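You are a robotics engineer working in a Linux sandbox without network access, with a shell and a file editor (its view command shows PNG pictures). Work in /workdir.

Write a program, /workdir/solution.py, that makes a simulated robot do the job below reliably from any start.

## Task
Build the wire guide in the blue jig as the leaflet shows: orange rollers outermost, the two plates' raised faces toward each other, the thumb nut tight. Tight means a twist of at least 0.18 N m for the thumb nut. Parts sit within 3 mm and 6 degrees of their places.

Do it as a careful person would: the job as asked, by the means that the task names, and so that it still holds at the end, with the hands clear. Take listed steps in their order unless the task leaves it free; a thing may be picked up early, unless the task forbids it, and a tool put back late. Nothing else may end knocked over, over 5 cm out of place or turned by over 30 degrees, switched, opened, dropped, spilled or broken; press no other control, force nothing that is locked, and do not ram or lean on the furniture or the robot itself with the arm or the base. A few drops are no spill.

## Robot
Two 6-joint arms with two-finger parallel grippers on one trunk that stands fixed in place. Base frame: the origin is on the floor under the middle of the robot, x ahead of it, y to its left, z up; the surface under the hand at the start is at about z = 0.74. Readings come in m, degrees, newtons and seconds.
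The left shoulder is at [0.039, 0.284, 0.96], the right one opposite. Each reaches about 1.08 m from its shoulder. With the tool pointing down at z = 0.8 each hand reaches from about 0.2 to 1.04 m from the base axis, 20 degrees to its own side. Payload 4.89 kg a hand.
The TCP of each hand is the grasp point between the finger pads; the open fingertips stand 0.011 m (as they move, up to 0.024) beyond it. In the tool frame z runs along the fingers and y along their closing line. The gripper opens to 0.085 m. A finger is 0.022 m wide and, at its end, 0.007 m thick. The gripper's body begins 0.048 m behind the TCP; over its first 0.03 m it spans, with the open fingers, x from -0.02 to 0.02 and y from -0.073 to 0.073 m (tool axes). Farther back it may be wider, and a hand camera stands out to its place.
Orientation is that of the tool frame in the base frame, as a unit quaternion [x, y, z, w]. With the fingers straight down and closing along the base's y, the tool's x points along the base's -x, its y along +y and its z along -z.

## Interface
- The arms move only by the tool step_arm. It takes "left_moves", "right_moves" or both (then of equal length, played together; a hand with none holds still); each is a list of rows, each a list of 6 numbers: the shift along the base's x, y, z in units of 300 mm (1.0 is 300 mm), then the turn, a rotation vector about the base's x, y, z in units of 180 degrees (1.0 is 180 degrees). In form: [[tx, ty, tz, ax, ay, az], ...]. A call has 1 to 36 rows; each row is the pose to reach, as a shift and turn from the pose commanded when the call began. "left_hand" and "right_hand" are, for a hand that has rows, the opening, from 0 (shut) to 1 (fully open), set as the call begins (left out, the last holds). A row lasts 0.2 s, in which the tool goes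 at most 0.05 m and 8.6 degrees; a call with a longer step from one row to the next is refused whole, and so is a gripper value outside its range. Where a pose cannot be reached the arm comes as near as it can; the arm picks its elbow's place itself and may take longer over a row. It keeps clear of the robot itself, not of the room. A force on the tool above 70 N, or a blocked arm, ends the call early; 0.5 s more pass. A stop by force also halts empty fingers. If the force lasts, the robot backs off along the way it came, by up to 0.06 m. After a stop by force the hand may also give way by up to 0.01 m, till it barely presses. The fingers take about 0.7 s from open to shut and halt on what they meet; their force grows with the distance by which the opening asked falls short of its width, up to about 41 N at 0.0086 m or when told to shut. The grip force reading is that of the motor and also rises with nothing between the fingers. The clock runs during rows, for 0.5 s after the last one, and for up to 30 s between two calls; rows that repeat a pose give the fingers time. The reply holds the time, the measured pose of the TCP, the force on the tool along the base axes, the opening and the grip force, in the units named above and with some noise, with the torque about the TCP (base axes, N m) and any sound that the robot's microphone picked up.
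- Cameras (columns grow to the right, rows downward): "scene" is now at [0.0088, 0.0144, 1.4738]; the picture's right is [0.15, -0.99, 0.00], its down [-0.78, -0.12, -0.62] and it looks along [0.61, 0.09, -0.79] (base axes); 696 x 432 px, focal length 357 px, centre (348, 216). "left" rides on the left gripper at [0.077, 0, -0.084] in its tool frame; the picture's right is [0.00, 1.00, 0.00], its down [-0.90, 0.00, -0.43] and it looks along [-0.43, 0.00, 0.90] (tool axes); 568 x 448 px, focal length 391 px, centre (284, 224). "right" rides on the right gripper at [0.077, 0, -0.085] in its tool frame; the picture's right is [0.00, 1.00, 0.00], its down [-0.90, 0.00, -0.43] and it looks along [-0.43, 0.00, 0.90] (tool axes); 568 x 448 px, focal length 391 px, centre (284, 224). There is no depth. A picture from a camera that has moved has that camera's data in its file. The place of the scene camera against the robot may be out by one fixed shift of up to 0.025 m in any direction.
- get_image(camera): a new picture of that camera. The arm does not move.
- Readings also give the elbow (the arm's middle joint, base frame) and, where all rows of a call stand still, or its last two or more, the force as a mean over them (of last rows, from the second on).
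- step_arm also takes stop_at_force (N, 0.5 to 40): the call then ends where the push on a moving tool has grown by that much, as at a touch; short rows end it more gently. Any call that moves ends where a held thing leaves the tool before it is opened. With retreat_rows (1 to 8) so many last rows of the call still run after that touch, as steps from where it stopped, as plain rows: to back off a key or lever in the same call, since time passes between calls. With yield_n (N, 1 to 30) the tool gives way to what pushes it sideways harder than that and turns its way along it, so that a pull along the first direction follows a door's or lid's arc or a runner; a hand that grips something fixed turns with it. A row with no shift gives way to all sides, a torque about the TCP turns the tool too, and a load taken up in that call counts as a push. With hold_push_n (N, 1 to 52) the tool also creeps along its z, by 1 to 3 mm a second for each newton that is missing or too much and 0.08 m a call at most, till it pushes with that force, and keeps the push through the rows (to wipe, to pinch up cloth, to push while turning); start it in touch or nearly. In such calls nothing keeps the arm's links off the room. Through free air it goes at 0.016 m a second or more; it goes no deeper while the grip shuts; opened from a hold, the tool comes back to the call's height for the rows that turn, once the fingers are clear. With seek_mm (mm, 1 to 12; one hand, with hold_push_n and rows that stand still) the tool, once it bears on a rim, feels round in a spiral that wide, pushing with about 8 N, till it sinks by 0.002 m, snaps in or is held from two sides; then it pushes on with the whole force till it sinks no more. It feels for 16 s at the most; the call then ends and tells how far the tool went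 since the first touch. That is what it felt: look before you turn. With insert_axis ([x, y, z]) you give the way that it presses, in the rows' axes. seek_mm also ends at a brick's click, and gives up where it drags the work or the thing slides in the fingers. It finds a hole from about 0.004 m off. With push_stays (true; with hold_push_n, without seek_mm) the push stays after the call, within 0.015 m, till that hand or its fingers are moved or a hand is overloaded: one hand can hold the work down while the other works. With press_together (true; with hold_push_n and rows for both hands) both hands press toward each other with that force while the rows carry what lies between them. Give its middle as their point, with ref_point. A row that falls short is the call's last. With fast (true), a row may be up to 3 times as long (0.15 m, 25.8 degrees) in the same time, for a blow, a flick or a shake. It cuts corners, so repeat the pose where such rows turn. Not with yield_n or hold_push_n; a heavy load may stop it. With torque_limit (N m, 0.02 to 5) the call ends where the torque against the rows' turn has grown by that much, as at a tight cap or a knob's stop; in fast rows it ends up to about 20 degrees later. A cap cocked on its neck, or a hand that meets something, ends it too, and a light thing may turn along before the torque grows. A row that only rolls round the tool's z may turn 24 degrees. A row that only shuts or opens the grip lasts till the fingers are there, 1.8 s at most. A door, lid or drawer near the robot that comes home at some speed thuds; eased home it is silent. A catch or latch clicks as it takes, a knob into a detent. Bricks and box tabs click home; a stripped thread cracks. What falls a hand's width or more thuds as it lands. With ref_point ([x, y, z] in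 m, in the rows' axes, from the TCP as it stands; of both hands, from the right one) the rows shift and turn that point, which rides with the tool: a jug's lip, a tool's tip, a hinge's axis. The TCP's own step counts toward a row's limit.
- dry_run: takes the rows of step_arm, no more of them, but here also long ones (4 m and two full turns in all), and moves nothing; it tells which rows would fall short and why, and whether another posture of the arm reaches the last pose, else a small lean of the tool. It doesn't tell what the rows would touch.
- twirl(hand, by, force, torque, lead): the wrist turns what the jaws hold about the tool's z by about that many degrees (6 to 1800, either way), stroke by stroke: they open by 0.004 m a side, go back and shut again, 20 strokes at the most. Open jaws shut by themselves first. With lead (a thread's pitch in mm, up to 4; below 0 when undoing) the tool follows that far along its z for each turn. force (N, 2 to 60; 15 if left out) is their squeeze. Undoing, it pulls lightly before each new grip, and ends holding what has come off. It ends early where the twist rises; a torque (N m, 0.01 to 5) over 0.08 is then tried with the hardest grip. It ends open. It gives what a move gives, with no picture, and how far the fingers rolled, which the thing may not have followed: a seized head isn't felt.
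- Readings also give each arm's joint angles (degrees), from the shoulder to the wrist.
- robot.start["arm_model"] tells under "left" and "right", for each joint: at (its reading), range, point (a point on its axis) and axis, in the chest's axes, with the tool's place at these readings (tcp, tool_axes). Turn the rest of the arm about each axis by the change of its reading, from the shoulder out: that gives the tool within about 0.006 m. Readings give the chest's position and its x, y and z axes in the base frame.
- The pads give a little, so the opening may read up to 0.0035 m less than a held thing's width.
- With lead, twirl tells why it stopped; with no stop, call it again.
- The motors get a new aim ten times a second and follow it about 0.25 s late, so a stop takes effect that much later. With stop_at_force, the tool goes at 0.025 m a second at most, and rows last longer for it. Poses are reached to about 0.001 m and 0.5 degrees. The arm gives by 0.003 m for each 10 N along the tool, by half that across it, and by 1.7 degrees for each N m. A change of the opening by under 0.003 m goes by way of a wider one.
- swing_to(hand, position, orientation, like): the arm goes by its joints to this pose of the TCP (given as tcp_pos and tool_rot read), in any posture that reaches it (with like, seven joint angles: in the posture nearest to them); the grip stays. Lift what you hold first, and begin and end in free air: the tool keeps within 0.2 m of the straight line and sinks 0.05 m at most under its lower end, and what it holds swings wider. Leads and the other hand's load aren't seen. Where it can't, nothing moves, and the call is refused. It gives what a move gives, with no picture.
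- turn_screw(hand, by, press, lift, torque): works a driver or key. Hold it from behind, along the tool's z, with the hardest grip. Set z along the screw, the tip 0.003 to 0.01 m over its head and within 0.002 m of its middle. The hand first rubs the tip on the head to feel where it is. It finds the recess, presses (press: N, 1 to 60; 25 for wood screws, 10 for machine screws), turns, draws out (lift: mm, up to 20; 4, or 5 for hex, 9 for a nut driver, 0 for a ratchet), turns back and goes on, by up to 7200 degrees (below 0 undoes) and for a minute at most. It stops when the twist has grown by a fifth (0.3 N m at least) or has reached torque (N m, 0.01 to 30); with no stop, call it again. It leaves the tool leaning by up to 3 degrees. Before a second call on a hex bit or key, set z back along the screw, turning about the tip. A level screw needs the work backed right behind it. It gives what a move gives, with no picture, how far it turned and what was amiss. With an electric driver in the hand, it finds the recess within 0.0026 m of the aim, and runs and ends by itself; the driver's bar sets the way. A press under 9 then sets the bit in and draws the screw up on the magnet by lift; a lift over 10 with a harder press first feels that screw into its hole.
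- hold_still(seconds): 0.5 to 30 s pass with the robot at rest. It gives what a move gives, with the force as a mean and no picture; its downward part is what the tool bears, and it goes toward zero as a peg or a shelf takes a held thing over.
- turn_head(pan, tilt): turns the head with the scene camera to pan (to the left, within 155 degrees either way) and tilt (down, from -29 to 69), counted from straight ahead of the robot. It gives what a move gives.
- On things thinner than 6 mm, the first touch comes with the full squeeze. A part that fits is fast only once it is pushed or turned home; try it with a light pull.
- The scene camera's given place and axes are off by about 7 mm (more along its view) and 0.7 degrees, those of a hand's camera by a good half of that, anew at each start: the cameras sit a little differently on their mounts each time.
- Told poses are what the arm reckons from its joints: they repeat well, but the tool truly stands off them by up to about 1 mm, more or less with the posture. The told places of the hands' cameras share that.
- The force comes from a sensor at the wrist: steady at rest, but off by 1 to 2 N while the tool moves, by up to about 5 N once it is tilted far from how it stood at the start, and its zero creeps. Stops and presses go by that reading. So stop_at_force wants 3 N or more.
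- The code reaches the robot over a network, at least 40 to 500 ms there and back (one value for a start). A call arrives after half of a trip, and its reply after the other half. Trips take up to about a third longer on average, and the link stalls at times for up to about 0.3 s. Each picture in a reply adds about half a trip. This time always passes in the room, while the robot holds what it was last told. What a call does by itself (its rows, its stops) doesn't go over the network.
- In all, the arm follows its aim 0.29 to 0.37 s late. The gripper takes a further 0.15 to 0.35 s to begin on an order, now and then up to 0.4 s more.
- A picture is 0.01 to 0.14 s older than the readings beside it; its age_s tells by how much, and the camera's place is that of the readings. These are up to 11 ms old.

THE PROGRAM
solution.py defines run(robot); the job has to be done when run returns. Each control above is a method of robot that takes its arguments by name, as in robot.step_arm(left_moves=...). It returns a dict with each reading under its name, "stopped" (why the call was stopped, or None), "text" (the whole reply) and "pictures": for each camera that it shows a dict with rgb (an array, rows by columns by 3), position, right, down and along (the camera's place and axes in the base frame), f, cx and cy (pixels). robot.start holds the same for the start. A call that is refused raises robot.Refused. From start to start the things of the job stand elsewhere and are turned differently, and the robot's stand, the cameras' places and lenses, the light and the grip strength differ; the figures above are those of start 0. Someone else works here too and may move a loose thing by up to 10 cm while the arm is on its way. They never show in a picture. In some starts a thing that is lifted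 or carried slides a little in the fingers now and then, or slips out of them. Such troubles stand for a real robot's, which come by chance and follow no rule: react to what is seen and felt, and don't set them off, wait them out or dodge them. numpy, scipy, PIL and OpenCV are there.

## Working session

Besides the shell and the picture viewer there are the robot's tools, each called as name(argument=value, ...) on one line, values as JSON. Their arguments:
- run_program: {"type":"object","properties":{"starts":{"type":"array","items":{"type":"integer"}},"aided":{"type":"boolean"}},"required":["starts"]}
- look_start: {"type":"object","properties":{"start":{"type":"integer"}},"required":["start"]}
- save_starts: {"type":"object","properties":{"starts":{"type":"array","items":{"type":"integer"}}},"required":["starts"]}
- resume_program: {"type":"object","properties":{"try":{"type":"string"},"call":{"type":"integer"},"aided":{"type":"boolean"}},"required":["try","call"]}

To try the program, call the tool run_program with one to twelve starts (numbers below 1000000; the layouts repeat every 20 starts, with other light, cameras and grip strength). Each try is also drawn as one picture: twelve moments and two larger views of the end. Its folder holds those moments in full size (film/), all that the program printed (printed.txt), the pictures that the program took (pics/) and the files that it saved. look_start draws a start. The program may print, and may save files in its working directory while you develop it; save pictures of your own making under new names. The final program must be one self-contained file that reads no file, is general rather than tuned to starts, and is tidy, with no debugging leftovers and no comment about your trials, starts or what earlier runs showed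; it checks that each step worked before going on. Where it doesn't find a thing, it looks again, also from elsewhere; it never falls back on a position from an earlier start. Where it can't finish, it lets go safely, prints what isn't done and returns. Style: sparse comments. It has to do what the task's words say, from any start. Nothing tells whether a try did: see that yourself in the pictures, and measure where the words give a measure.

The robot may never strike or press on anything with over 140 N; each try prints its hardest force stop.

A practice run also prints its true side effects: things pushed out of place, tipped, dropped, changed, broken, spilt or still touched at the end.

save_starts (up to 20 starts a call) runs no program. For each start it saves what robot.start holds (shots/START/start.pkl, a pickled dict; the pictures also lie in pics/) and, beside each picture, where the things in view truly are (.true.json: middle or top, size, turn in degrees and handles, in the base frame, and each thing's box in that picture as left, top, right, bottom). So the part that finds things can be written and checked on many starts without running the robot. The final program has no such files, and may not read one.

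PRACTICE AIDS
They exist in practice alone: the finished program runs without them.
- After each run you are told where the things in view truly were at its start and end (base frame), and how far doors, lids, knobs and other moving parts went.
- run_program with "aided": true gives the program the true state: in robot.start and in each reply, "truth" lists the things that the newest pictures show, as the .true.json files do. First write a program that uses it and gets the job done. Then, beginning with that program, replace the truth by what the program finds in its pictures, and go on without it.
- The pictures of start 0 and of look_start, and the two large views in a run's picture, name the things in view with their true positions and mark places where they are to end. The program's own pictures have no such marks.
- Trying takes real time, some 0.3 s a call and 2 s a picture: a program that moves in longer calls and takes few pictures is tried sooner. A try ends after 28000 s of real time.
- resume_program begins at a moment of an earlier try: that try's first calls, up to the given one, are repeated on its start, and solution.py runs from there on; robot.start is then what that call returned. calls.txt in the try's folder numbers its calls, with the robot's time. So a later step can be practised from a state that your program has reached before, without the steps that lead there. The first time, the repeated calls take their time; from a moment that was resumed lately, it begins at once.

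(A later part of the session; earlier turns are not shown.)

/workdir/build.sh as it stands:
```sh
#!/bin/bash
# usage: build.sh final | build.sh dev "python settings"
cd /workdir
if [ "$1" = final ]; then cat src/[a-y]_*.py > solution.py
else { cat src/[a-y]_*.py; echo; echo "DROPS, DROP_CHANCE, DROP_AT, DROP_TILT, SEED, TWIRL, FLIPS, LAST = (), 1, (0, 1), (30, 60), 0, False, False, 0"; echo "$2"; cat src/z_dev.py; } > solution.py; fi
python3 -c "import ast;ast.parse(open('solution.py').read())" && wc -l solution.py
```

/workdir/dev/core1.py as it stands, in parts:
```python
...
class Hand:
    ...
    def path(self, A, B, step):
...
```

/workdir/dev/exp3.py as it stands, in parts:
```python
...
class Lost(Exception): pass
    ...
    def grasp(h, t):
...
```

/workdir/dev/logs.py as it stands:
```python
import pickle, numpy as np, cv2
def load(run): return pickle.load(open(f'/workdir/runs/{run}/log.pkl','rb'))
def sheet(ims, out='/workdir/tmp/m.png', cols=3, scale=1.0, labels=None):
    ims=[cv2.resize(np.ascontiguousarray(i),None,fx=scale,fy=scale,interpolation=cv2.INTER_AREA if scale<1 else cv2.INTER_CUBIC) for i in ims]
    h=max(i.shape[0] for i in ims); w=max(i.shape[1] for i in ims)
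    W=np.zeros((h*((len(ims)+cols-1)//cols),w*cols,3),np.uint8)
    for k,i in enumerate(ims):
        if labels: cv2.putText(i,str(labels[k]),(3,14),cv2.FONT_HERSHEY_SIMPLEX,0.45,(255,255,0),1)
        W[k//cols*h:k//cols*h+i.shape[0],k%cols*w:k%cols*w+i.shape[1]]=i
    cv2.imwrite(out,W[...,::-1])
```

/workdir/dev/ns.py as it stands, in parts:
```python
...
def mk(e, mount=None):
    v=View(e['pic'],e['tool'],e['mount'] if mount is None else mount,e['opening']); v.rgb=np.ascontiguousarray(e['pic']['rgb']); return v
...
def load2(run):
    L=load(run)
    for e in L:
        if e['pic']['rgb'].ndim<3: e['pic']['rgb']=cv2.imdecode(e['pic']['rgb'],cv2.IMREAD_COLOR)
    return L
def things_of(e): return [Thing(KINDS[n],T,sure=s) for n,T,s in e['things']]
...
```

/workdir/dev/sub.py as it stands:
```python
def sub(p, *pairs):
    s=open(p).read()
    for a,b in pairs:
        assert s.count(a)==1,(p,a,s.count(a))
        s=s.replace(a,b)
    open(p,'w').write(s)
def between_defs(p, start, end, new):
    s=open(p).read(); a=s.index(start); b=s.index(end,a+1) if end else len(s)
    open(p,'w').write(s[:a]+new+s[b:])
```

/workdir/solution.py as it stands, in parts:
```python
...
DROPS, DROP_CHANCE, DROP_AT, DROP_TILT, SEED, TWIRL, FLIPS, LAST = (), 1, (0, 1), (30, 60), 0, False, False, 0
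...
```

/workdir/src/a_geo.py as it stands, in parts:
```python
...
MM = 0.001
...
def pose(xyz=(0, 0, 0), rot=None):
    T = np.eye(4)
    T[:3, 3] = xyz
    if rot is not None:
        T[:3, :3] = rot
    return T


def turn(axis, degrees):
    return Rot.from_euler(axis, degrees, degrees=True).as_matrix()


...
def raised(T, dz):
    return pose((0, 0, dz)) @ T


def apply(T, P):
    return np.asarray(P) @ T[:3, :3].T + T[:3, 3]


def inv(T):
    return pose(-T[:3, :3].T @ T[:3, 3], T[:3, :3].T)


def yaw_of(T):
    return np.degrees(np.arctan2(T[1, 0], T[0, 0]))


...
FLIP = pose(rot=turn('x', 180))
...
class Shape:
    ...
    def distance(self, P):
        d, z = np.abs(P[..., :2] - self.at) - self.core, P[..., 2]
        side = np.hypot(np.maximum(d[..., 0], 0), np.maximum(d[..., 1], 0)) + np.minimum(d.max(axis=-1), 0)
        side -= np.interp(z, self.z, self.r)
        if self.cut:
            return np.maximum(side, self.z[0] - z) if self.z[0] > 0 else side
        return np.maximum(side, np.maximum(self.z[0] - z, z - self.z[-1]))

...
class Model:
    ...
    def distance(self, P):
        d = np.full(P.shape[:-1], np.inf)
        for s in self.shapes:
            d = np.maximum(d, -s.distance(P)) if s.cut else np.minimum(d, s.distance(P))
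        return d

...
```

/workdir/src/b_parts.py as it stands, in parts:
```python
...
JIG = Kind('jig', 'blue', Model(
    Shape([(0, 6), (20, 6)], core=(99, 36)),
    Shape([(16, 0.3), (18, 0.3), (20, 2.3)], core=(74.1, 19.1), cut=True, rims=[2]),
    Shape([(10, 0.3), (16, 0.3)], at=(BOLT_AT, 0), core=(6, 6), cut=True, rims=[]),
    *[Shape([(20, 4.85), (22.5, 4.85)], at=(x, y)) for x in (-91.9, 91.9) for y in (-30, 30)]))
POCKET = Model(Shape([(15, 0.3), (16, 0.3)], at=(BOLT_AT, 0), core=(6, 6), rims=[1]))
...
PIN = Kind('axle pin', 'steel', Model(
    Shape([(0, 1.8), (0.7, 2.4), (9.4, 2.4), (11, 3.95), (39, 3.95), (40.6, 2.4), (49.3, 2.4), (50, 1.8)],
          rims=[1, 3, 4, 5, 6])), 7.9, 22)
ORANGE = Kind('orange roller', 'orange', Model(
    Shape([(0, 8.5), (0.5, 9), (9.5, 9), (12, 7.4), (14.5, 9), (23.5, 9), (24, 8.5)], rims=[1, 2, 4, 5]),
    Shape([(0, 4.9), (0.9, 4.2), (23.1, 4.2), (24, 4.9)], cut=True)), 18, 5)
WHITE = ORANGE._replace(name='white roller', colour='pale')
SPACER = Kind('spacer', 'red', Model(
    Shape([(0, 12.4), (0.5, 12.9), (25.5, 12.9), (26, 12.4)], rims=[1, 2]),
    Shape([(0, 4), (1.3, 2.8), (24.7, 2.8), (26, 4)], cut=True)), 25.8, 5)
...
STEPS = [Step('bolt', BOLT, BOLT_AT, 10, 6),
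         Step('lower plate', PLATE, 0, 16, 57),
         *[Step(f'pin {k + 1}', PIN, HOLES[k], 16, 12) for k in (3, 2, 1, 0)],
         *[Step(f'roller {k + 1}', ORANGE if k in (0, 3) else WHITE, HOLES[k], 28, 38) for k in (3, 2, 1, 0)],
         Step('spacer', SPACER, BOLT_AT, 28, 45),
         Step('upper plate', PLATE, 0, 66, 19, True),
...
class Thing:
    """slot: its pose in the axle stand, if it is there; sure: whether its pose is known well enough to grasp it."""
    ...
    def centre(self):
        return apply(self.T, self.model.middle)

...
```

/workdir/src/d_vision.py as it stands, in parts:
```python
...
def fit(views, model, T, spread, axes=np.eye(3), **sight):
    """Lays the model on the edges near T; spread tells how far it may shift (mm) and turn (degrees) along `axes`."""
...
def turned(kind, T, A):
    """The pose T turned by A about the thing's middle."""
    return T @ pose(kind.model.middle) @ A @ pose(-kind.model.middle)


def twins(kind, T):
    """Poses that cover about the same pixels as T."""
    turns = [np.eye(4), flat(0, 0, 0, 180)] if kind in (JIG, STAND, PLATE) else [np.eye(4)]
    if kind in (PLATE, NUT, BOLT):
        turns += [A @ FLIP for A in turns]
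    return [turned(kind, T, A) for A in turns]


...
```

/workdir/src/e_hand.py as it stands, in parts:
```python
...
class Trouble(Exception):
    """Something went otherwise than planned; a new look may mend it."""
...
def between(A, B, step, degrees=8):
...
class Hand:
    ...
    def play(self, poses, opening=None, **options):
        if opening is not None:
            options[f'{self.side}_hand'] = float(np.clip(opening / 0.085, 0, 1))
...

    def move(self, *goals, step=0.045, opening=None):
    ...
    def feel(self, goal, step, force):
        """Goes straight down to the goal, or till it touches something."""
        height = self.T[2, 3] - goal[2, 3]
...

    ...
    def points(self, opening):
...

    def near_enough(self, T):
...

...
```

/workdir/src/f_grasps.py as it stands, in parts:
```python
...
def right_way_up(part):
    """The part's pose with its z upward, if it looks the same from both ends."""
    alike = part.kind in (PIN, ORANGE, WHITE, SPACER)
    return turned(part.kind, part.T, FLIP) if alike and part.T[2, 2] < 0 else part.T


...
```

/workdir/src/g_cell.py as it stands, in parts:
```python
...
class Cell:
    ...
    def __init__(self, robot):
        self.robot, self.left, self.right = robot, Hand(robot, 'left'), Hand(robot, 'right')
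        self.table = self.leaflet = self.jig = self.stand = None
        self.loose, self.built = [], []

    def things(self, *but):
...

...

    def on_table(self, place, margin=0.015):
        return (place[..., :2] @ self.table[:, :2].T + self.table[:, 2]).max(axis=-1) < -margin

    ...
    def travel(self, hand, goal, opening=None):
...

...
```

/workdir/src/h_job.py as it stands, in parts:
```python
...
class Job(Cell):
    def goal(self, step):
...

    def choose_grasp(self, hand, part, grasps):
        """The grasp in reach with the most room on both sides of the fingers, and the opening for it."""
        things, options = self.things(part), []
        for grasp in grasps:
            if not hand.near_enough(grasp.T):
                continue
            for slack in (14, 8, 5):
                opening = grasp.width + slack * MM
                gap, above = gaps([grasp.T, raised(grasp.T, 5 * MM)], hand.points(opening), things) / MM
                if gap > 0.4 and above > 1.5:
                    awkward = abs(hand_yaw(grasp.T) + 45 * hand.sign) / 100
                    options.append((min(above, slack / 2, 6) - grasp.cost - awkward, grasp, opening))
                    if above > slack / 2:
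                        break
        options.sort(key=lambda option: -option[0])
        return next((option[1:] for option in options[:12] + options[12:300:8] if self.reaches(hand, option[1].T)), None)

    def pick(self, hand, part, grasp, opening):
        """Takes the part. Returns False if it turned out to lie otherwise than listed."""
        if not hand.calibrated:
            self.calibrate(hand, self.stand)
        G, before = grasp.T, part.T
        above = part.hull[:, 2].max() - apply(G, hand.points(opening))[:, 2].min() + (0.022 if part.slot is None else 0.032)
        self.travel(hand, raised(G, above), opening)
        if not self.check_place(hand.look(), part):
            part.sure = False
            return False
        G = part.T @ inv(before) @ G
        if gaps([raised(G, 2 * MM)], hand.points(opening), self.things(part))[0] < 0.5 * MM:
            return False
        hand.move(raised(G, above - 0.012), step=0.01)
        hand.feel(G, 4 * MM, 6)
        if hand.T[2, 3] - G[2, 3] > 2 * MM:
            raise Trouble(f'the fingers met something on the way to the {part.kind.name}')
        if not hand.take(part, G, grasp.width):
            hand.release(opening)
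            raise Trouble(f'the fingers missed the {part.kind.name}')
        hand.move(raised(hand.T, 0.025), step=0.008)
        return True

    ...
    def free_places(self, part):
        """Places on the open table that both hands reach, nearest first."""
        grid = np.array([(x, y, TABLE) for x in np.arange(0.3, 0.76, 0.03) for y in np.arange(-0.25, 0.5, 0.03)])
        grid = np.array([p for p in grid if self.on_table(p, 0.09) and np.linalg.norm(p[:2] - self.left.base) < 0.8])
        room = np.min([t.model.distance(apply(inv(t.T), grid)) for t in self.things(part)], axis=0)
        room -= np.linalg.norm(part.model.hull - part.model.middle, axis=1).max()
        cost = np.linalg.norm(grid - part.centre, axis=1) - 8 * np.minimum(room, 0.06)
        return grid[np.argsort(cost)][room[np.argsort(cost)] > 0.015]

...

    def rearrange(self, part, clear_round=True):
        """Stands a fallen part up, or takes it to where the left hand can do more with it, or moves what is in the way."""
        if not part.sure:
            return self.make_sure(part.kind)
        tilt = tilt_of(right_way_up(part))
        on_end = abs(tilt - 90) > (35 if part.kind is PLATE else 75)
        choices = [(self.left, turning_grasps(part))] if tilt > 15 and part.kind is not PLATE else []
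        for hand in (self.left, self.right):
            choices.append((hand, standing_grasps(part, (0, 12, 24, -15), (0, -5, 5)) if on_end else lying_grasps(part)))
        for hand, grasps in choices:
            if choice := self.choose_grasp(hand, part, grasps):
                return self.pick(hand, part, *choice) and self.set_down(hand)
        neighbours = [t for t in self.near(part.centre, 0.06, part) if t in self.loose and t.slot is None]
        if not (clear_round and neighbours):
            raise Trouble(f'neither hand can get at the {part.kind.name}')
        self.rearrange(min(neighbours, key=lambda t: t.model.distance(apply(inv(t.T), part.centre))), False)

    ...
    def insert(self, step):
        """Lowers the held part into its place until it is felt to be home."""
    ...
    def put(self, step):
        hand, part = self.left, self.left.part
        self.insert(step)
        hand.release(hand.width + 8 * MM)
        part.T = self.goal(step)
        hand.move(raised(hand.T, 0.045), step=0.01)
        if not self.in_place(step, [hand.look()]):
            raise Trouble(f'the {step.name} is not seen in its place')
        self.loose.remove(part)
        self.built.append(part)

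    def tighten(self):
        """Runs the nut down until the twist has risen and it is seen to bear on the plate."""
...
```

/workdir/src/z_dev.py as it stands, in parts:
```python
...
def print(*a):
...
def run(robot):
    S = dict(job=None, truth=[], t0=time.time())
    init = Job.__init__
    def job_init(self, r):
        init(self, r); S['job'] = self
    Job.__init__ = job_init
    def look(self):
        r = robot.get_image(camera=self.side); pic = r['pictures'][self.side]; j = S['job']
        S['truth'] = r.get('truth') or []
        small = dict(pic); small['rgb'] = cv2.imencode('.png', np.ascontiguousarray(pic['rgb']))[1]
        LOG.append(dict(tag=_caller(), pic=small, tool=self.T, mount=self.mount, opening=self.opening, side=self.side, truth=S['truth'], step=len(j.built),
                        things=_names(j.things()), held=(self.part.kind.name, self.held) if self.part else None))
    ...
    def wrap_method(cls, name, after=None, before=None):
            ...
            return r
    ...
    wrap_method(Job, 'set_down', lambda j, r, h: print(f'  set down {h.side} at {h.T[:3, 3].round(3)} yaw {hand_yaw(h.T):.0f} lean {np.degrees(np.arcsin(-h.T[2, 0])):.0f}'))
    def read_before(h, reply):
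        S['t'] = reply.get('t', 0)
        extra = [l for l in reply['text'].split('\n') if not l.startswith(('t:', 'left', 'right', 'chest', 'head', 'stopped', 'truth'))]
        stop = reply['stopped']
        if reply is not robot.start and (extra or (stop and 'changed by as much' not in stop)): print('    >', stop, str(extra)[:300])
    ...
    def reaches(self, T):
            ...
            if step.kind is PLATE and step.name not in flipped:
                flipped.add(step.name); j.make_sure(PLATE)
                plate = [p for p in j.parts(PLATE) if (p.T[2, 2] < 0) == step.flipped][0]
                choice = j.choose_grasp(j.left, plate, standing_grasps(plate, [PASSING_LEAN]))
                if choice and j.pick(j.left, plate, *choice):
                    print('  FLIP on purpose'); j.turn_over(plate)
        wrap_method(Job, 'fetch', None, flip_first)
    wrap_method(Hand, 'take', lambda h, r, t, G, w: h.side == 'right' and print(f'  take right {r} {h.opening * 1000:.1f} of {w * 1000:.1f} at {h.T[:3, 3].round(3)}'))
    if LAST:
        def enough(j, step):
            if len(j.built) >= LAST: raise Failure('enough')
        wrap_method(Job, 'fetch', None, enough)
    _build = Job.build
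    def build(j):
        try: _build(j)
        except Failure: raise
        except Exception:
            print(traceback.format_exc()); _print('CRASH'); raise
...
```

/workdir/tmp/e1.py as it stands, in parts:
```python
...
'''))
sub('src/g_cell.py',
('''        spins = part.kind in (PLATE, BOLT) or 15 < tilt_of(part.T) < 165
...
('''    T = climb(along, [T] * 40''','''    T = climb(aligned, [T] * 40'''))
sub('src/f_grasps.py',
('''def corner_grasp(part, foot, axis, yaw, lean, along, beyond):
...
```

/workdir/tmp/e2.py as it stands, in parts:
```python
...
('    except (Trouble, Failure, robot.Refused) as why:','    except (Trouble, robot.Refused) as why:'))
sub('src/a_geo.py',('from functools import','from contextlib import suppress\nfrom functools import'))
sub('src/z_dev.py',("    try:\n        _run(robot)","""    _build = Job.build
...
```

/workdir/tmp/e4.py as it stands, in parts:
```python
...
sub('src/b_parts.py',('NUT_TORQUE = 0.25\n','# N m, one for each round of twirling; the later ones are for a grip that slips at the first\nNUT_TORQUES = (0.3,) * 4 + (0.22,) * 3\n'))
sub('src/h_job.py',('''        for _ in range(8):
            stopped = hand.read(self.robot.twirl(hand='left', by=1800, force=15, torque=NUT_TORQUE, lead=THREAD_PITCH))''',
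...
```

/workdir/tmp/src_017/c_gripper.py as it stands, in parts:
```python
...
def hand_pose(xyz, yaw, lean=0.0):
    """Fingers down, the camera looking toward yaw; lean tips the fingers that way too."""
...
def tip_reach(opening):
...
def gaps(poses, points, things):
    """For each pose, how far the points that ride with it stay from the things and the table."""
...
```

View /workdir/tmp/m.png

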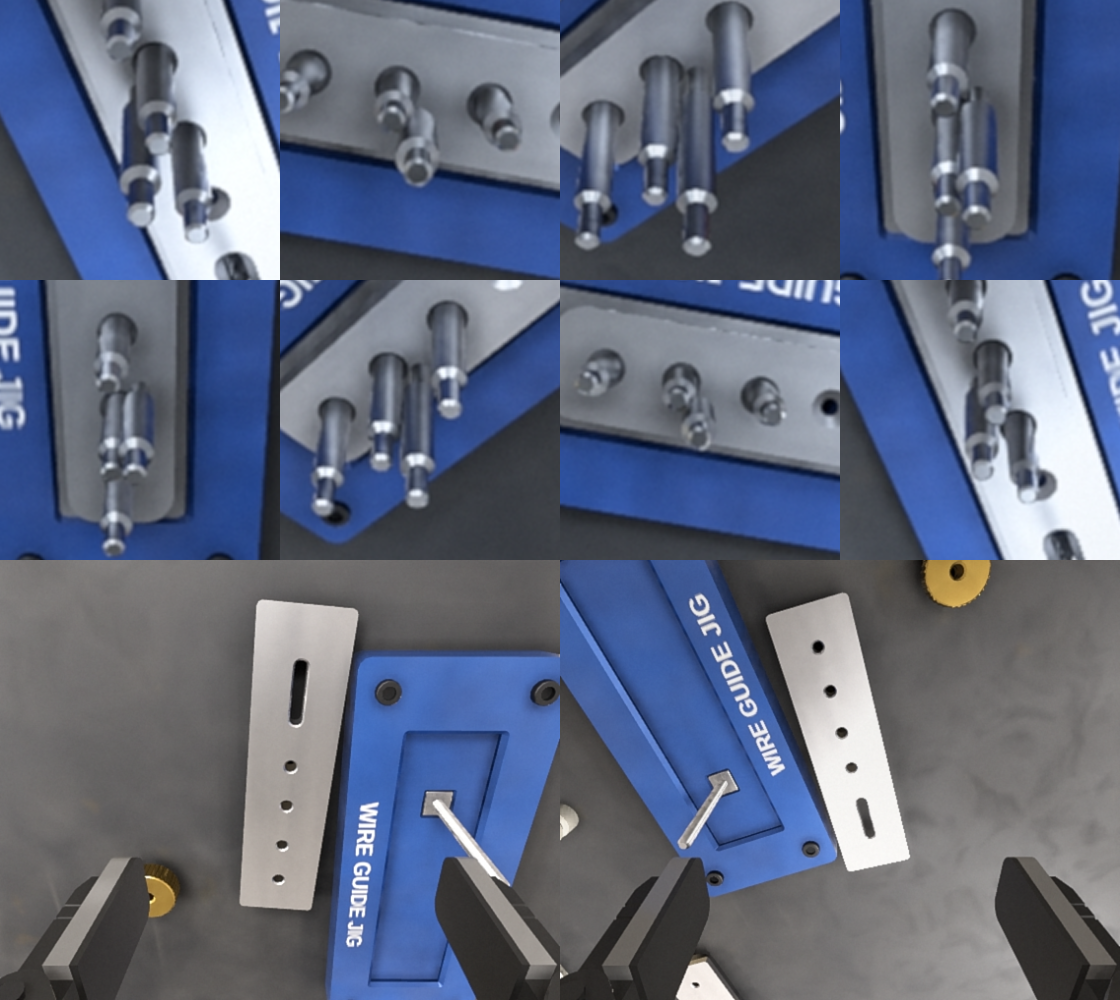

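```bash
cd /workdir && cp -r src tmp/src_022 && python3 - <<'P'
import sys; sys.path.insert(0,'dev')
from sub import *
sub('src/g_cell.py',
("        self.loose, self.built = [], []\n", "        self.loose, self.built, self.bad_grasps = [], [], []\n"),
("""    def on_table(self, place, margin=0.015):""",
"""    def room(self, P, part):
        \"\"\"How far each of the points is from all things but the part.\"\"\"
        return np.min([t.model.distance(apply(inv(t.T), P)) for t in self.things(part)], axis=0)

    def on_table(self, place, margin=0.015):"""))
sub('src/h_job.py',
("""            if not hand.near_enough(grasp.T):
                continue
            for slack""", """            if not hand.near_enough(grasp.T) or any(alike(grasp.T, T) for T in self.bad_grasps):
                continue
            for slack"""),
("""        hand.feel(G, 4 * MM, 6)
        if hand.T[2, 3] - G[2, 3] > 2 * MM:
            raise""", """        hand.feel(G, 4 * MM, 6)
        if hand.T[2, 3] - G[2, 3] > 2 * MM:
            self.bad_grasps.append(G)
            raise"""),
("""        room = np.min([t.model.distance(apply(inv(t.T), grid)) for t in self.things(part)], axis=0)
        room -= np.linalg.norm(part.model.hull - part.model.middle, axis=1).max()
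""", """        room = self.room(grid, part) - np.linalg.norm(part.model.hull - part.model.middle, axis=1).max()
"""),
("""    def rearrange(self, part, clear_round=True):""",
"""    def slide(self, part):
        \"\"\"Draws a part to where it has more room, with the shut fingertips pressed on its top.\"\"\"
        hand, ways = self.left, np.array([turn('z', yaw) @ (0.04, 0, 0) for yaw in range(0, 360, 15)])
        room = lambda way: sum(min(self.room(part.hull + s * way, part).min(), 0.03) for s in (0.3, 0.6, 1))
        way = max((way for way in ways if self.on_table(part.centre + way, 0.06)), key=room, default=None)
        top = np.r_[part.centre[:2], part.centre[2] + part.model.height / 2 + tip_reach(0)]
        for yaw in sorted(range(-120, 121, 15), key=lambda yaw: abs(yaw + 45)) if way is not None else ():
            A, B = hand_pose(top, yaw), hand_pose(top + way, yaw)
            if gaps([A, B], hand.points(0), self.things(part)).min() > 2 * MM and self.reaches(hand, A) and hand.reaches(B):
                self.travel(hand, raised(A, 0.02), 0)
                hand.feel(raised(A, -5 * MM), 3 * MM, 4)
                hand.play(between(hand.T, pose(way) @ hand.T, 4 * MM), hold_push_n=5)
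                hand.move(raised(hand.T, 0.05), step=0.012)
                part.T, part.sure = pose(way) @ part.T, False
                return
        raise Trouble(f'neither hand can get at the {part.kind.name}')

    def rearrange(self, part, clear_round=True):"""),
("""        if not (clear_round and neighbours):
            raise Trouble(f'neither hand can get at the {part.kind.name}')
""", """        if not (clear_round and neighbours):
            return self.slide(part)
"""),
("""        self.loose.remove(part)
        self.built.append(part)
""", """        self.loose.remove(part)
        self.built.append(part)
        self.bad_grasps.clear()
"""))
sub('src/a_geo.py',
("""def yaw_of(T):""", """def alike(A, B):
    return np.linalg.norm(A[:3, 3] - B[:3, 3]) < 0.012 and np.trace(A[:3, :3].T @ B[:3, :3]) > 2.96


def yaw_of(T):"""))
sub('src/f_grasps.py',
("""    alike = part.kind in (PIN, ORANGE, WHITE, SPACER)
    return turned(part.kind, part.T, FLIP) if alike and""", """    reversible = part.kind in (PIN, ORANGE, WHITE, SPACER)
    return turned(part.kind, part.T, FLIP) if reversible and"""))
sub('src/z_dev.py',
("""    init = Job.__init__
""", """    if 'arm_model' not in robot.start or not {'left', 'right'} <= set(robot.start.get('pictures') or ()):
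        st = dict(robot.start); st['pictures'] = {s: robot.get_image(camera=s)['pictures'][s] for s in ('left', 'right')}
        st.setdefault('arm_model', {'left': {'point': [[0.039, 0.284, 0]]}, 'right': {'point': [[0.039, -0.284, 0]]}})
        robot.start = st
    init = Job.__init__
"""),
("""    def read_before(h, reply):""", """    wrap_method(Job, 'slide', lambda j, r, t: print(f'  slide to {t.centre.round(3)}'), lambda j, t: print(f'  slide {t.kind.name} from {t.centre.round(3)}'))
    def read_before(h, reply):"""))
P
python3 -c "
import pickle; s=pickle.load(open('/workdir/shots/19/start.pkl','rb')); print(s['arm_model']['left']['point'][0], s['arm_model']['right']['point'][0])"
grep -n "get_image" runs/022_start19/calls.txt | sed -n 24,28p; ./build.sh dev "LAST=2"
```

```text
[0.06, 0.42, 0.0] [0.06, -0.42, 0.0]
75:75 122.7 s get_image
85:85 140.7 s get_image
88:88 144.2 s get_image
90:90 146.9 s get_image
92:92 149.5 s get_image
1517 solution.py
```

```bash
cd /workdir && sed -i 's/0.039, 0.284, 0/0.06, 0.42, 0/; s/0.039, -0.284, 0/0.06, -0.42, 0/' src/z_dev.py && ./build.sh dev "LAST=2"; sed -n 74,88p runs/022_start19/calls.txt
```

```text
1517 solution.py
74 122.5 s step_arm
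75 122.7 s get_image
76 124.7 s step_arm
77 126.3 s step_arm
78 128.4 s step_arm
79 130.2 s step_arm
80 130.4 s dry_run
81 134.3 s step_arm
82 134.5 s dry_run
83 139.3 s step_arm
84 140.5 s step_arm
85 140.7 s get_image
86 141.2 s dry_run
87 144.0 s step_arm
88 144.2 s get_image
```

resume_program(try="022_start19", call=84, aided=true)

```text
start 19: the program ran to its end; ended at 366 s after 118 calls; force stops 0; side effects: none; picture: runs/023_start19/film.png
truly, at the start (base frame, m): square head bolt middle [0.756, -0.045, 0.783], turned -83.0 degrees; rail plate middle [0.504, 0.256, 0.746], turned 173.0 degrees; rail plate middle [0.755, 0.365, 0.746], turned -90.0 degrees; axle pin middle [0.76, -0.085, 0.769], turned -83.0 degrees; orange roller middle [0.521, -0.206, 0.752], turned 131.0 degrees; axle pin middle [0.765, -0.125, 0.769], turned -83.0 degrees; white roller middle [0.767, 0.163, 0.752], turned 168.0 degrees; axle pin middle [0.77, -0.164, 0.769], turned -83.0 degrees; white roller middle [0.592, -0.013, 0.752], turned -141.0 degrees; axle pin middle [0.775, -0.204, 0.769], turned -83.0 degrees; orange roller middle [0.512, -0.14, 0.752], turned 86.0 degrees; spacer middle [0.633, -0.091, 0.753], turned 166.0 degrees; thumb nut middle [0.521, 0.116, 0.748], turned -70.0 degrees; axle stand middle [0.765, -0.125, 0.75], turned -83.0 degrees; leaflet middle [0.926, 0.091, 0.873], turned -96.0 degrees
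truly, at the end (base frame, m): square head bolt middle [0.66, 0.171, 0.781], turned 0.0 degrees; rail plate middle [0.66, 0.13, 0.762], turned -90.0 degrees; rail plate middle [0.755, 0.365, 0.746], turned -90.0 degrees; orange roller middle [0.521, -0.206, 0.752], turned 131.0 degrees; white roller middle [0.767, 0.163, 0.752], turned 168.0 degrees; white roller middle [0.592, -0.013, 0.752], turned -141.0 degrees; orange roller middle [0.512, -0.14, 0.752], turned 86.0 degrees; spacer middle [0.633, -0.091, 0.753], turned 166.0 degrees; thumb nut middle [0.521, 0.116, 0.748], turned -70.0 degrees
Stopped: enough. Not done: pin 4, pin 3, pin 2, pin 1, roller 4, roller 3, roller 2, roller 1, spacer, upper plate, thumb nut, tightening.
```

```bash
cd /workdir && cat runs/023_start19/out.txt | cut -c1-220
```

```text
  cal left #10 [0.6598 0.1303 0.74  ] -90.47 4
  survey #11 False [-40, 0, 40, 80, 'rail plate? [0.756 0.363 0.746]', 'rail plate? [0.593 0.178 0.746]', 'orange roller', 'orange roller', 'spacer', 'thumb nut', 'white roller', 'white roller']
  in_place #13 bolt True
  examine #17 rail plate [0.756 0.363 0.746] rail plate [0.755 0.365 0.746] tilt 180/180 err [-0.1 -0.3  0. ]
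  examine #21 rail plate [0.593 0.178 0.746] rail plate [0.593 0.179 0.746] tilt 180/180 err [-0.3  0.5  0. ]
  slide rail plate from [0.593 0.179 0.746]
  slide to [0.573 0.214 0.746]
  examine #25 rail plate [0.573 0.214 0.746] rail plate [0.574 0.212 0.746] tilt 180/180 err [0.1 0.1 0. ]
  place #26 True rail plate [0.574 0.212 0.746] tilt 180/180 err [ 0.2 -0.2  0.1]
  pick left True yaw -95 lean 20 slack 14 width 37.8
  hold #27 same rail plate [ 0.5   -0.022  0.916] tilt 90/90 err [ 0.4  0.2 -0.5]
  take right True 30.8 of 31.2 at [ 0.5   -0.047  0.957]
  set down right at [0.427 0.03  0.822] yaw -100 lean 20
  place #28 True rail plate [ 0.421 -0.01   0.746] tilt 0/0 err [ 0.6  0.3 -0.1]
  pick left True yaw -100 lean -0 slack 14 width 30.8
  hold #29 same rail plate [0.66  0.13  0.841] tilt 0/0 err [ 0.1  0.3 -0.7]
  insert lower plate: short -0.5 side [0.2 0. ] t=358 real=343
  in_place #30 lower plate True
Stopped: enough. Not done: pin 4, pin 3, pin 2, pin 1, roller 4, roller 3, roller 2, roller 1, spacer, upper plate, thumb nut, tightening.
```

```bash
cd /workdir && python3 - <<'P'
import sys; sys.path.insert(0,'dev')
from sub import *
sub('src/z_dev.py',("""    if LAST:
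""","""    if BUILT:
        def prebuilt(j, r, v): j.built[:] = [Thing(s.kind, j.goal(s)) for s in STEPS[:BUILT]]
        wrap_method(Cell, 'find_jig', prebuilt)
    if LAST:
"""))
sub('build.sh',("FLIPS, LAST = (), 1, (0, 1), (30, 60), 0, False, False, 0","FLIPS, LAST, BUILT = (), 1, (0, 1), (30, 60), 0, False, False, 0, 0"))
P
./build.sh dev "LAST=11; BUILT=10"; grep -n "get_image" runs/022_start15/calls.txt | sed -n 83,85p
```

```text
1520 solution.py
335:335 550.3 s get_image
337:337 552.8 s get_image
339:339 555.5 s get_image
```

resume_program(try="022_start15", call=334, aided=true)

```text
start 15: the program ran to its end; ended at 1245 s after 390 calls; force stops 0; side effects: none; picture: runs/024_start15/film.png
truly, at the start (base frame, m): square head bolt middle [0.831, -0.07, 0.783], turned -107.0 degrees; rail plate middle [0.547, 0.235, 0.746], turned -90.0 degrees; rail plate middle [0.627, 0.357, 0.746], turned -105.0 degrees; axle pin middle [0.819, -0.108, 0.769], turned -107.0 degrees; orange roller middle [0.848, 0.171, 0.752], turned -38.0 degrees; axle pin middle [0.808, -0.146, 0.769], turned -107.0 degrees; white roller middle [0.623, -0.278, 0.752], turned -104.0 degrees; axle pin middle [0.796, -0.185, 0.769], turned -107.0 degrees; white roller middle [0.741, -0.002, 0.752], turned 108.0 degrees; axle pin middle [0.784, -0.223, 0.769], turned -107.0 degrees; orange roller middle [0.608, -0.099, 0.752], turned 13.0 degrees; spacer middle [0.658, -0.057, 0.753], turned -49.0 degrees; thumb nut middle [0.781, 0.092, 0.748], turned 167.0 degrees; axle stand middle [0.808, -0.146, 0.75], turned -107.0 degrees; leaflet middle [0.991, 0.055, 0.873], turned -89.0 degrees
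truly, at the end (base frame, m): square head bolt middle [0.71, 0.171, 0.781], turned -90.0 degrees; rail plate middle [0.71, 0.131, 0.762], turned -90.0 degrees; rail plate middle [0.627, 0.357, 0.746], turned -105.0 degrees; orange roller middle [0.709, 0.075, 0.78], turned -16.0 degrees; axle pin middle [0.71, 0.096, 0.781], turned -52.0 degrees; white roller middle [0.709, 0.119, 0.78], turned -144.0 degrees; axle pin middle [0.71, 0.119, 0.781], turned -151.0 degrees; white roller middle [0.709, 0.097, 0.78], turned -160.0 degrees; axle pin middle [0.71, 0.139, 0.781], turned -150.0 degrees; orange roller middle [0.71, 0.139, 0.78], turned -26.0 degrees; spacer middle [0.569, 0.085, 0.753], turned -44.0 degrees; thumb nut middle [0.781, 0.092, 0.748], turned 167.0 degrees
  set down left at [0.57 0.08 0.82] yaw -80 lean -1
```

```bash
cd /workdir && cat runs/024_start15/out.txt | cut -c1-220
```

```text
  cal left #10 [0.7099 0.1302 0.7402] -90.03 4
  survey #11 False ['rail plate? [0.628 0.357 0.746]', 'spacer? [0.636 0.205 0.753]', 'thumb nut']
  examine #15 spacer [0.636 0.205 0.753] spacer [0.64  0.203 0.753] tilt 90/90 err [-0.1  0.1  0.9]
  place #16 True spacer [0.64  0.204 0.753] tilt 90/90 err [-0.2  1.   1.1]
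Looking again: the fingers met something on the way to the spacer.
  survey #23 False ['rail plate? [0.628 0.357 0.746]', 'spacer? [0.636 0.205 0.753]', 'thumb nut']
  examine #27 spacer [0.636 0.205 0.753] spacer [0.64  0.203 0.753] tilt 90/90 err [0.3 0.1 0.9]
  place #28 True spacer [0.64  0.202 0.753] tilt 90/90 err [ 0.2 -0.6  0.6]
Looking again: the fingers met something on the way to the spacer.
  survey #44 True ['rail plate? [0.628 0.357 0.746]', 'spacer? [0.64  0.203 0.753]', 'thumb nut']
  examine #48 spacer [0.64  0.203 0.753] spacer [0.64  0.203 0.753] tilt 90/90 err [0.1 0.3 0.9]
  place #49 True spacer [0.64  0.203 0.753] tilt 90/90 err [-0.4  0.2  1.2]
  pick left True yaw -3 lean 0 slack 14 width 26.0
  set down left at [0.57  0.201 0.819] yaw 60 lean -0
  examine #53 spacer [0.57  0.201 0.753] spacer [0.57  0.201 0.753] tilt 90/90 err [ 0.2 -0.3  0.9]
  place #54 True spacer [0.57  0.201 0.753] tilt 90/90 err [-0.3  0.3  1. ]
  pick left True yaw -30 lean 28 slack 14 width 26.0
  set down left at [0.571 0.185 0.814] yaw -84 lean -62
  place #55 True spacer [0.57  0.201 0.753] tilt 0/0 err [-0.3  0.2  0.2]
  pick left True yaw -43 lean -0 slack 14 width 26.0
  hold #56 same spacer [0.71  0.09  0.849] tilt 0/0 err [-0.5  1.3  0.5]
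  hold #57 same spacer [0.711 0.09  0.819] tilt 0/0 err [-0.1  0.5 -0.4]
    > None ['the left tool went since the first touch: [0.0024, -0.0001, 0.0]']
  hold #58 same spacer [0.712 0.09  0.845] tilt 0/0 err [ 0.5  0.6 -0.4]
Looking again: the spacer sits askew in the fingers.
  set down left at [0.57 0.08 0.82] yaw -100 lean 0
  survey #75 True ['rail plate? [0.628 0.357 0.746]', 'spacer', 'thumb nut']
  place #76 True spacer [0.57  0.084 0.753] tilt 0/0 err [ 0.1 -0.   0.1]
  pick left True yaw -45 lean 0 slack 14 width 25.5
  hold #77 same spacer [0.71  0.09  0.847] tilt 0/0 err [0.4 0.5 0.5]
  hold #78 same spacer [0.711 0.09  0.818] tilt 0/0 err [ 0.6  0.2 -0.6]
    > None ['the left tool went since the first touch: [0.0, 0.0028, -0.001]']
  hold #79 SLID [ 1.3  0.  -1.1] spacer [0.709 0.093 0.846] tilt 5/5 err [-0.5  0.1  0.6]
  hold #80 same spacer [0.711 0.09  0.819] tilt 0/0 err [-0.2  0.6  0.1]
    > None ['the left tool went since the first touch: [0.0024, 0.0, 0.0]']
  hold #81 same spacer [0.712 0.09  0.844] tilt 0/1 err [ 0.3  0.8 -0.1]
  hold #82 same spacer [0.71  0.09  0.819] tilt 1/0 err [ 0.2  0.8 -0.1]
    > None ['the left tool went since the first touch: [0.0022, 0.0002, 0.0]']
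Looking again: the spacer does not go in.
  set down left at [0.57  0.082 0.818] yaw -100 lean 5
  survey #98 True ['rail plate? [0.628 0.357 0.746]', 'spacer', 'thumb nut']
  place #99 True spacer [0.57  0.08  0.753] tilt 0/0 err [-0.   0.5  0.3]
  pick left True yaw -45 lean 0 slack 14 width 26.0
    > stopped in row 9 (left hand): the held thing left the tool; the commanded pose is now the measured one ['heard: thud']
Looking again: the spacer slipped out.
  survey #115 True ['rail plate? [0.628 0.357 0.746]', 'spacer', 'thumb nut']
  place #116 False spacer [0.619 0.085 0.753] tilt 0/0 err [ 26.5 -86.2   0. ]
  pick left False yaw -45 lean 0 slack 14 width 39.5
  examine #124 spacer [0.619 0.085 0.753] spacer [0.592 0.171 0.753] tilt 180/0 err [-0.1  0.4  0. ]
  place #125 True spacer [0.592 0.172 0.753] tilt 0/0 err [-0.5  0.6  0.2]
  pick left True yaw -46 lean 0 slack 14 width 26.0
  hold #126 same spacer [0.71  0.09  0.848] tilt 1/1 err [-0.2  0.8  0.1]
  hold #127 same spacer [0.71  0.089 0.818] tilt 0/0 err [ 0.2  0.4 -0.6]
    > None ['the left tool went since the first touch: [0.0025, 0.0002, -0.0001]']
  hold #128 same spacer [0.712 0.09  0.844] tilt 0/1 err [ 0.2  0.3 -0.2]
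  hold #129 SLID [ 0.6  0.  -3.4] spacer [0.711 0.09  0.82 ] tilt 1/15 err [0.6 2.1 1.4]
    > None ['the left tool went since the first touch: [0.0028, 0.001, -0.0007]']
  hold #130 same spacer [0.713 0.091 0.844] tilt 0/15 err [0.7 2.4 2.1]
Stopped: the spacer sits askew in the fingers. Not done: spacer, upper plate, thumb nut, tightening.
  set down left at [0.57 0.08 0.82] yaw -80 lean -1
```

```bash
cd /workdir && awk 'length>120 {print FILENAME":"FNR": "$0}' src/[a-y]_*.py; python3 -m pyflakes --version; python3 -m black --version; python3 -m pycodestyle --version
```

```text
src/a_geo.py:160:         return np.max([P @ normal, np.abs(P[..., 0]) - self.half, P[..., 1] - self.slope[1], P[..., 2] - self.height], axis=0)
src/b_parts.py:28:     *[Shape([(0, 3), (0.4, 2.6), (9.1, 2.6), (12, 5.4)], at=(x, 0), cut=True, rims=[1, 2, 3]) for x in HOLES]), 31.2, 5.5)
src/d_vision.py:18:         fingers = [np.stack(np.meshgrid(*np.reshape(box, (3, 2)) * MM), -1).reshape(-1, 3) for box in finger_boxes(opening)]
src/d_vision.py:63:         self.clues = {name: cv2.GaussianBlur(2 * mask.astype(np.float32) - 1, (0, 0), 1) * free for name, mask in masks.items()}
src/d_vision.py:75:                 cv2.polylines(self.known, [np.int32(self.project(apply(thing.T, P)) + 0.5) for P in thing.model.loops], True, 1, 5)
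src/d_vision.py:168:     misses = lambda x: np.concatenate([x / spread] + [v.outside(c, apply(place(x, v), hull)) for v, c in zip(views, corners)])
src/d_vision.py:170:     x, met = solve(views, thing.model, lambda x, view: place(rough + x, view), spread, (5, 4, 3, 2, 2, 1.5), others=others)
src/d_vision.py:202:     aligned = lambda poses: sum((v.sample(v.grain, v.project(place_all(poses, P))) * n).sum(axis=(1, 2)) for v, P, n in edges)
src/d_vision.py:334:     distinct, ends = [], kind.model.hull[[0, len(kind.model.hull) // 2]] if kind is PLATE else [(0, 0, 0), (0, 0, kind.model.height)]
src/d_vision.py:336:         if len(distinct) < 16 and all(np.linalg.norm(apply(T, ends) - apply(U, ends), axis=1).max() > 6 * MM for U in distinct):
src/d_vision.py:344:     return Thing(kind, settled(kind, best.T), sure=covered(best) > 1.4 and best.share > 0.33) if covered(best) > 0.6 else None
src/e_hand.py:18:     return [pose(A[:3, 3] + s * (B[:3, 3] - A[:3, 3]), turn('z', ya + s * (yb - ya)) @ Rot.from_rotvec(s * tip).as_matrix() @ Ra)
src/e_hand.py:85:         if not max(min(width, part.kind.width * MM, part.model.height) - 3.5 * MM, 1.5 * MM) < self.opening < width + 2 * MM:
src/e_hand.py:111:         return [hand_pose((*self.base + out * min(1, 0.78 / np.linalg.norm(out)), T[2, 3]), hand_yaw(T))] if T[2, 2] > -0.8 else []
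src/f_grasps.py:25:                 G = T @ hand_pose(turn('z', spin) @ (x * MM, 0, height * MM), spin, lean) @ pose((0, 0, 10 * MM - tip_reach(width * MM)))
src/g_cell.py:6: ROUND = [(0.6, 0.38, 0, 10), (0.35, 0.38, 0, 0), (0.35, 0.1, 0, 0), (0.35, -0.18, 0, 0), (0.6, -0.18, 0, 10), (0.6, 0.1, 0, 10)]
src/g_cell.py:69:         changes = [(a, b, c) for a in (0, -15, 15, -30, 30, -50, 50) for b in (0, 10, 20, 30) for c in (0, 0.03, 0.06, 0.1, 0.16)]
src/g_cell.py:72:             if hand.near_enough(T) and gaps([T], hand_points(0.085), self.things())[0] > 0.015 and self.reaches(hand, T):
src/g_cell.py:90:         """Finds how the hand's camera truly sits, from views of a thing of known shape. Returns its pose and the views."""
src/g_cell.py:118:         view = self.stand and self.look_at(self.left, self.stand.centre, wrap(2 * yaw_of(self.stand.T) + 180) / 2, 15, 0.13)
src/g_cell.py:122:             fits = [(fit([view], kind.model, found.T @ slot, [0.5, 0.5, 0.3, 1.5, 1.5, 0], others=[Thing(STAND, found.T)]), kind, slot)
src/g_cell.py:203:             stand = fit([view], STAND.model, self.stand.T, [3, 3, 0.3, 0, 0, 1.5], others=self.near(self.stand.centre, 0.1, self.stand))
src/g_cell.py:208:         spread = [3, 3, 0.2, 0, 0, 3 if part.kind is BOLT else 2 if part.kind is PLATE or 15 < tilt_of(part.T) < 165 else 0]
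src/g_cell.py:211:         if found.share < (0.33 if part.kind in (PIN, BOLT) else 0.5) or any(rival.merit > found.merit for rival in rivals):
src/h_job.py:23:         return next((option[1:] for option in options[:12] + options[12:300:8] if self.reaches(hand, option[1].T)), None)
src/h_job.py:30:         above = part.hull[:, 2].max() - apply(G, hand.points(opening))[:, 2].min() + (0.022 if part.slot is None else 0.032)
src/h_job.py:91:                 yaws = [outward + side + d for side in (90, -90) for d in range(-30, 31, 10)] if lean < -35 else range(-120, 121, 20)
src/h_job.py:95:                     lowest = min(apply(T, part.model.hull)[:, 2].min(), np.inf if upright else apply(P, points)[:, 2].min())
src/h_job.py:101:                 if (gaps([raised(P, 5 * MM), raised(P, 0.012)], points, things) > (2.5 * MM, 8 * MM)).all() and self.reaches(hand, P):
src/h_job.py:126:             part.slot = flat(min(STAND_HOLES, key=lambda x: abs(x * MM - apply(inv(self.stand.T), part.centre)[0])) * MM, 0, 4 * MM)
src/h_job.py:137:             if gaps([A, B], hand.points(0), self.things(part)).min() > 2 * MM and self.reaches(hand, A) and hand.reaches(B):
src/h_job.py:147:         """Stands a fallen part up, or takes it to where the left hand can do more with it, or moves what is in the way."""
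src/h_job.py:154:             choices.append((hand, standing_grasps(part, (0, 12, 24, -15), (0, -5, 5)) if on_end else lying_grasps(part)))
src/h_job.py:184:         part = min(self.parts(step.kind), key=lambda t: (wrong_face(t), t.slot is not None, np.linalg.norm(t.centre - self.jig.centre)))
src/h_job.py:233:         seen = lambda view: view and fit([view], model, goal, spread, others=self.built[:STEPS.index(step)]).share > enough
python3.13: No module named pyflakes
python3.13: No module named black
python3.13: No module named pycodestyle
```

```bash
cd /workdir && ls runs | wc -l; du -sh runs; df -h . | tail -1; timeout 550 python3 - <<'P'
import sys; sys.path.insert(0,'dev')
from ns import *
import glob,os
for d in sorted(glob.glob('runs/01[6-9]_*')+glob.glob('runs/022_*')):
    if not os.path.exists(d+'/log.pkl'): continue
    L=load2(os.path.basename(d))
    cal=[e for e in L[:12] if e['tag']=='calibrate']
    later=L[12]; jig=[t for t in things_of(later) if t.kind is JIG][0]
    close=[mk(e,later['mount']) for e in cal]
    print(d,[ (round(f.merit,1),round(f.share,2)) for f in (fit(close,POCKET,T,[0.5,0.5,0,0,0,0]) for T in twins(JIG,jig.T))], round(yaw_of(jig.T),1),flush=True)
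P
```

```text
97
6.8G	runs
/dev/vda        252G  9.0G   73G  12% /
runs/016_start0 [(np.float64(41.9), np.float64(0.84)), (np.float64(-27.8), np.float64(0.0))] -89.6
runs/016_start10 [(np.float64(29.8), np.float64(0.69)), (np.float64(-29.8), np.float64(0.0))] -89.8
runs/016_start11 [(np.float64(31.8), np.float64(0.72)), (np.float64(-30.2), np.float64(0.0))] -90.6
runs/016_start13 [(np.float64(37.6), np.float64(0.74)), (np.float64(-28.4), np.float64(0.0))] -89.8
runs/016_start15 [(np.float64(38.5), np.float64(0.8)), (np.float64(-29.6), np.float64(0.0))] -89.2
runs/016_start18 [(np.float64(29.5), np.float64(0.74)), (np.float64(-28.9), np.float64(0.0))] -90.3
runs/016_start19 [(np.float64(38.6), np.float64(0.79)), (np.float64(-29.7), np.float64(0.0))] -90.1
runs/016_start3 [(np.float64(43.8), np.float64(0.75)), (np.float64(-29.0), np.float64(0.0))] -90.0
runs/016_start5 [(np.float64(33.6), np.float64(0.72)), (np.float64(-26.9), np.float64(0.0))] -90.0
runs/016_start8 [(np.float64(39.5), np.float64(0.76)), (np.float64(-27.8), np.float64(0.0))] -89.5
runs/017_start0 [(np.float64(38.5), np.float64(0.77)), (np.float64(-28.3), np.float64(0.0))] -90.6
runs/017_start10 [(np.float64(29.3), np.float64(0.68)), (np.float64(-30.0), np.float64(0.0))] -90.3
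runs/017_start11 [(np.float64(39.7), np.float64(0.77)), (np.float64(-30.3), np.float64(0.0))] -90.3
runs/017_start13 [(np.float64(39.4), np.float64(0.76)), (np.float64(-29.1), np.float64(0.0))] -89.3
runs/017_start15 [(np.float64(36.8), np.float64(0.74)), (np.float64(-30.0), np.float64(0.0))] -89.4
runs/017_start18 [(np.float64(28.3), np.float64(0.67)), (np.float64(-28.7), np.float64(0.0))] -89.5
runs/017_start19 [(np.float64(42.4), np.float64(0.81)), (np.float64(-29.6), np.float64(0.0))] -89.8
runs/017_start5 [(np.float64(40.3), np.float64(0.77)), (np.float64(-26.5), np.float64(0.0))] -90.1
runs/017_start8 [(np.float64(39.2), np.float64(0.8)), (np.float64(-27.9), np.float64(0.0))] -89.8
runs/018_start15 [(np.float64(42.8), np.float64(0.78)), (np.float64(-29.9), np.float64(0.0))] -90.0
runs/018_start18 [(np.float64(31.0), np.float64(0.7)), (np.float64(-28.6), np.float64(0.0))] -90.7
runs/018_start19 [(np.float64(37.1), np.float64(0.78)), (np.float64(-29.5), np.float64(0.0))] -89.8
runs/018_start8 [(np.float64(44.1), np.float64(0.8)), (np.float64(-28.5), np.float64(0.0))] -89.5
runs/019_start1 [(np.float64(29.0), np.float64(0.72)), (np.float64(-27.2), np.float64(0.0))] -90.4
runs/019_start12 [(np.float64(44.7), np.float64(0.77)), (np.float64(-28.9), np.float64(0.0))] -89.6
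runs/019_start14 [(np.float64(37.4), np.float64(0.78)), (np.float64(-30.0), np.float64(0.0))] -90.1
runs/019_start17 [(np.float64(43.5), np.float64(0.82)), (np.float64(-29.6), np.float64(0.0))] -89.6
runs/019_start2 [(np.float64(36.9), np.float64(0.7)), (np.float64(-29.6), np.float64(0.0))] -90.2
runs/019_start3 [(np.float64(44.5), np.float64(0.77)), (np.float64(-29.0), np.float64(0.0))] -89.7
runs/019_start4 [(np.float64(29.1), np.float64(0.66)), (np.float64(-30.0), np.float64(0.0))] -90.0
runs/019_start6 [(np.float64(30.0), np.float64(0.76)), (np.float64(-30.0), np.float64(0.0))] -90.5
runs/019_start7 [(np.float64(38.1), np.float64(0.77)), (np.float64(-28.7), np.float64(0.0))] -89.6
runs/019_start9 [(np.float64(34.2), np.float64(0.7)), (np.float64(-28.0), np.float64(0.0))] -89.6
runs/022_start0 [(np.float64(41.7), np.float64(0.78)), (np.float64(-28.2), np.float64(0.0))] -89.8
runs/022_start10 [(np.float64(35.9), np.float64(0.7)), (np.float64(-30.0), np.float64(0.0))] -90.2
runs/022_start11 [(np.float64(44.3), np.float64(0.77)), (np.float64(-29.8), np.float64(0.0))] -90.2
runs/022_start13 [(np.float64(38.9), np.float64(0.8)), (np.float64(-28.4), np.float64(0.0))] -90.3
runs/022_start15 [(np.float64(29.8), np.float64(0.77)), (np.float64(-29.9), np.float64(0.0))] -90.2
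runs/022_start16 [(np.float64(34.7), np.float64(0.74)), (np.float64(-30.0), np.float64(0.0))] -89.4
runs/022_start18 [(np.float64(24.6), np.float64(0.67)), (np.float64(-28.4), np.float64(0.0))] -90.5
runs/022_start19 [(np.float64(43.7), np.float64(0.81)), (np.float64(-29.7), np.float64(0.0))] -89.5
runs/022_start5 [(np.float64(41.6), np.float64(0.74)), (np.float64(-26.8), np.float64(0.0))] -89.9
runs/022_start8 [(np.float64(44.4), np.float64(0.82)), (np.float64(-28.7), np.float64(0.0))] -90.2
```

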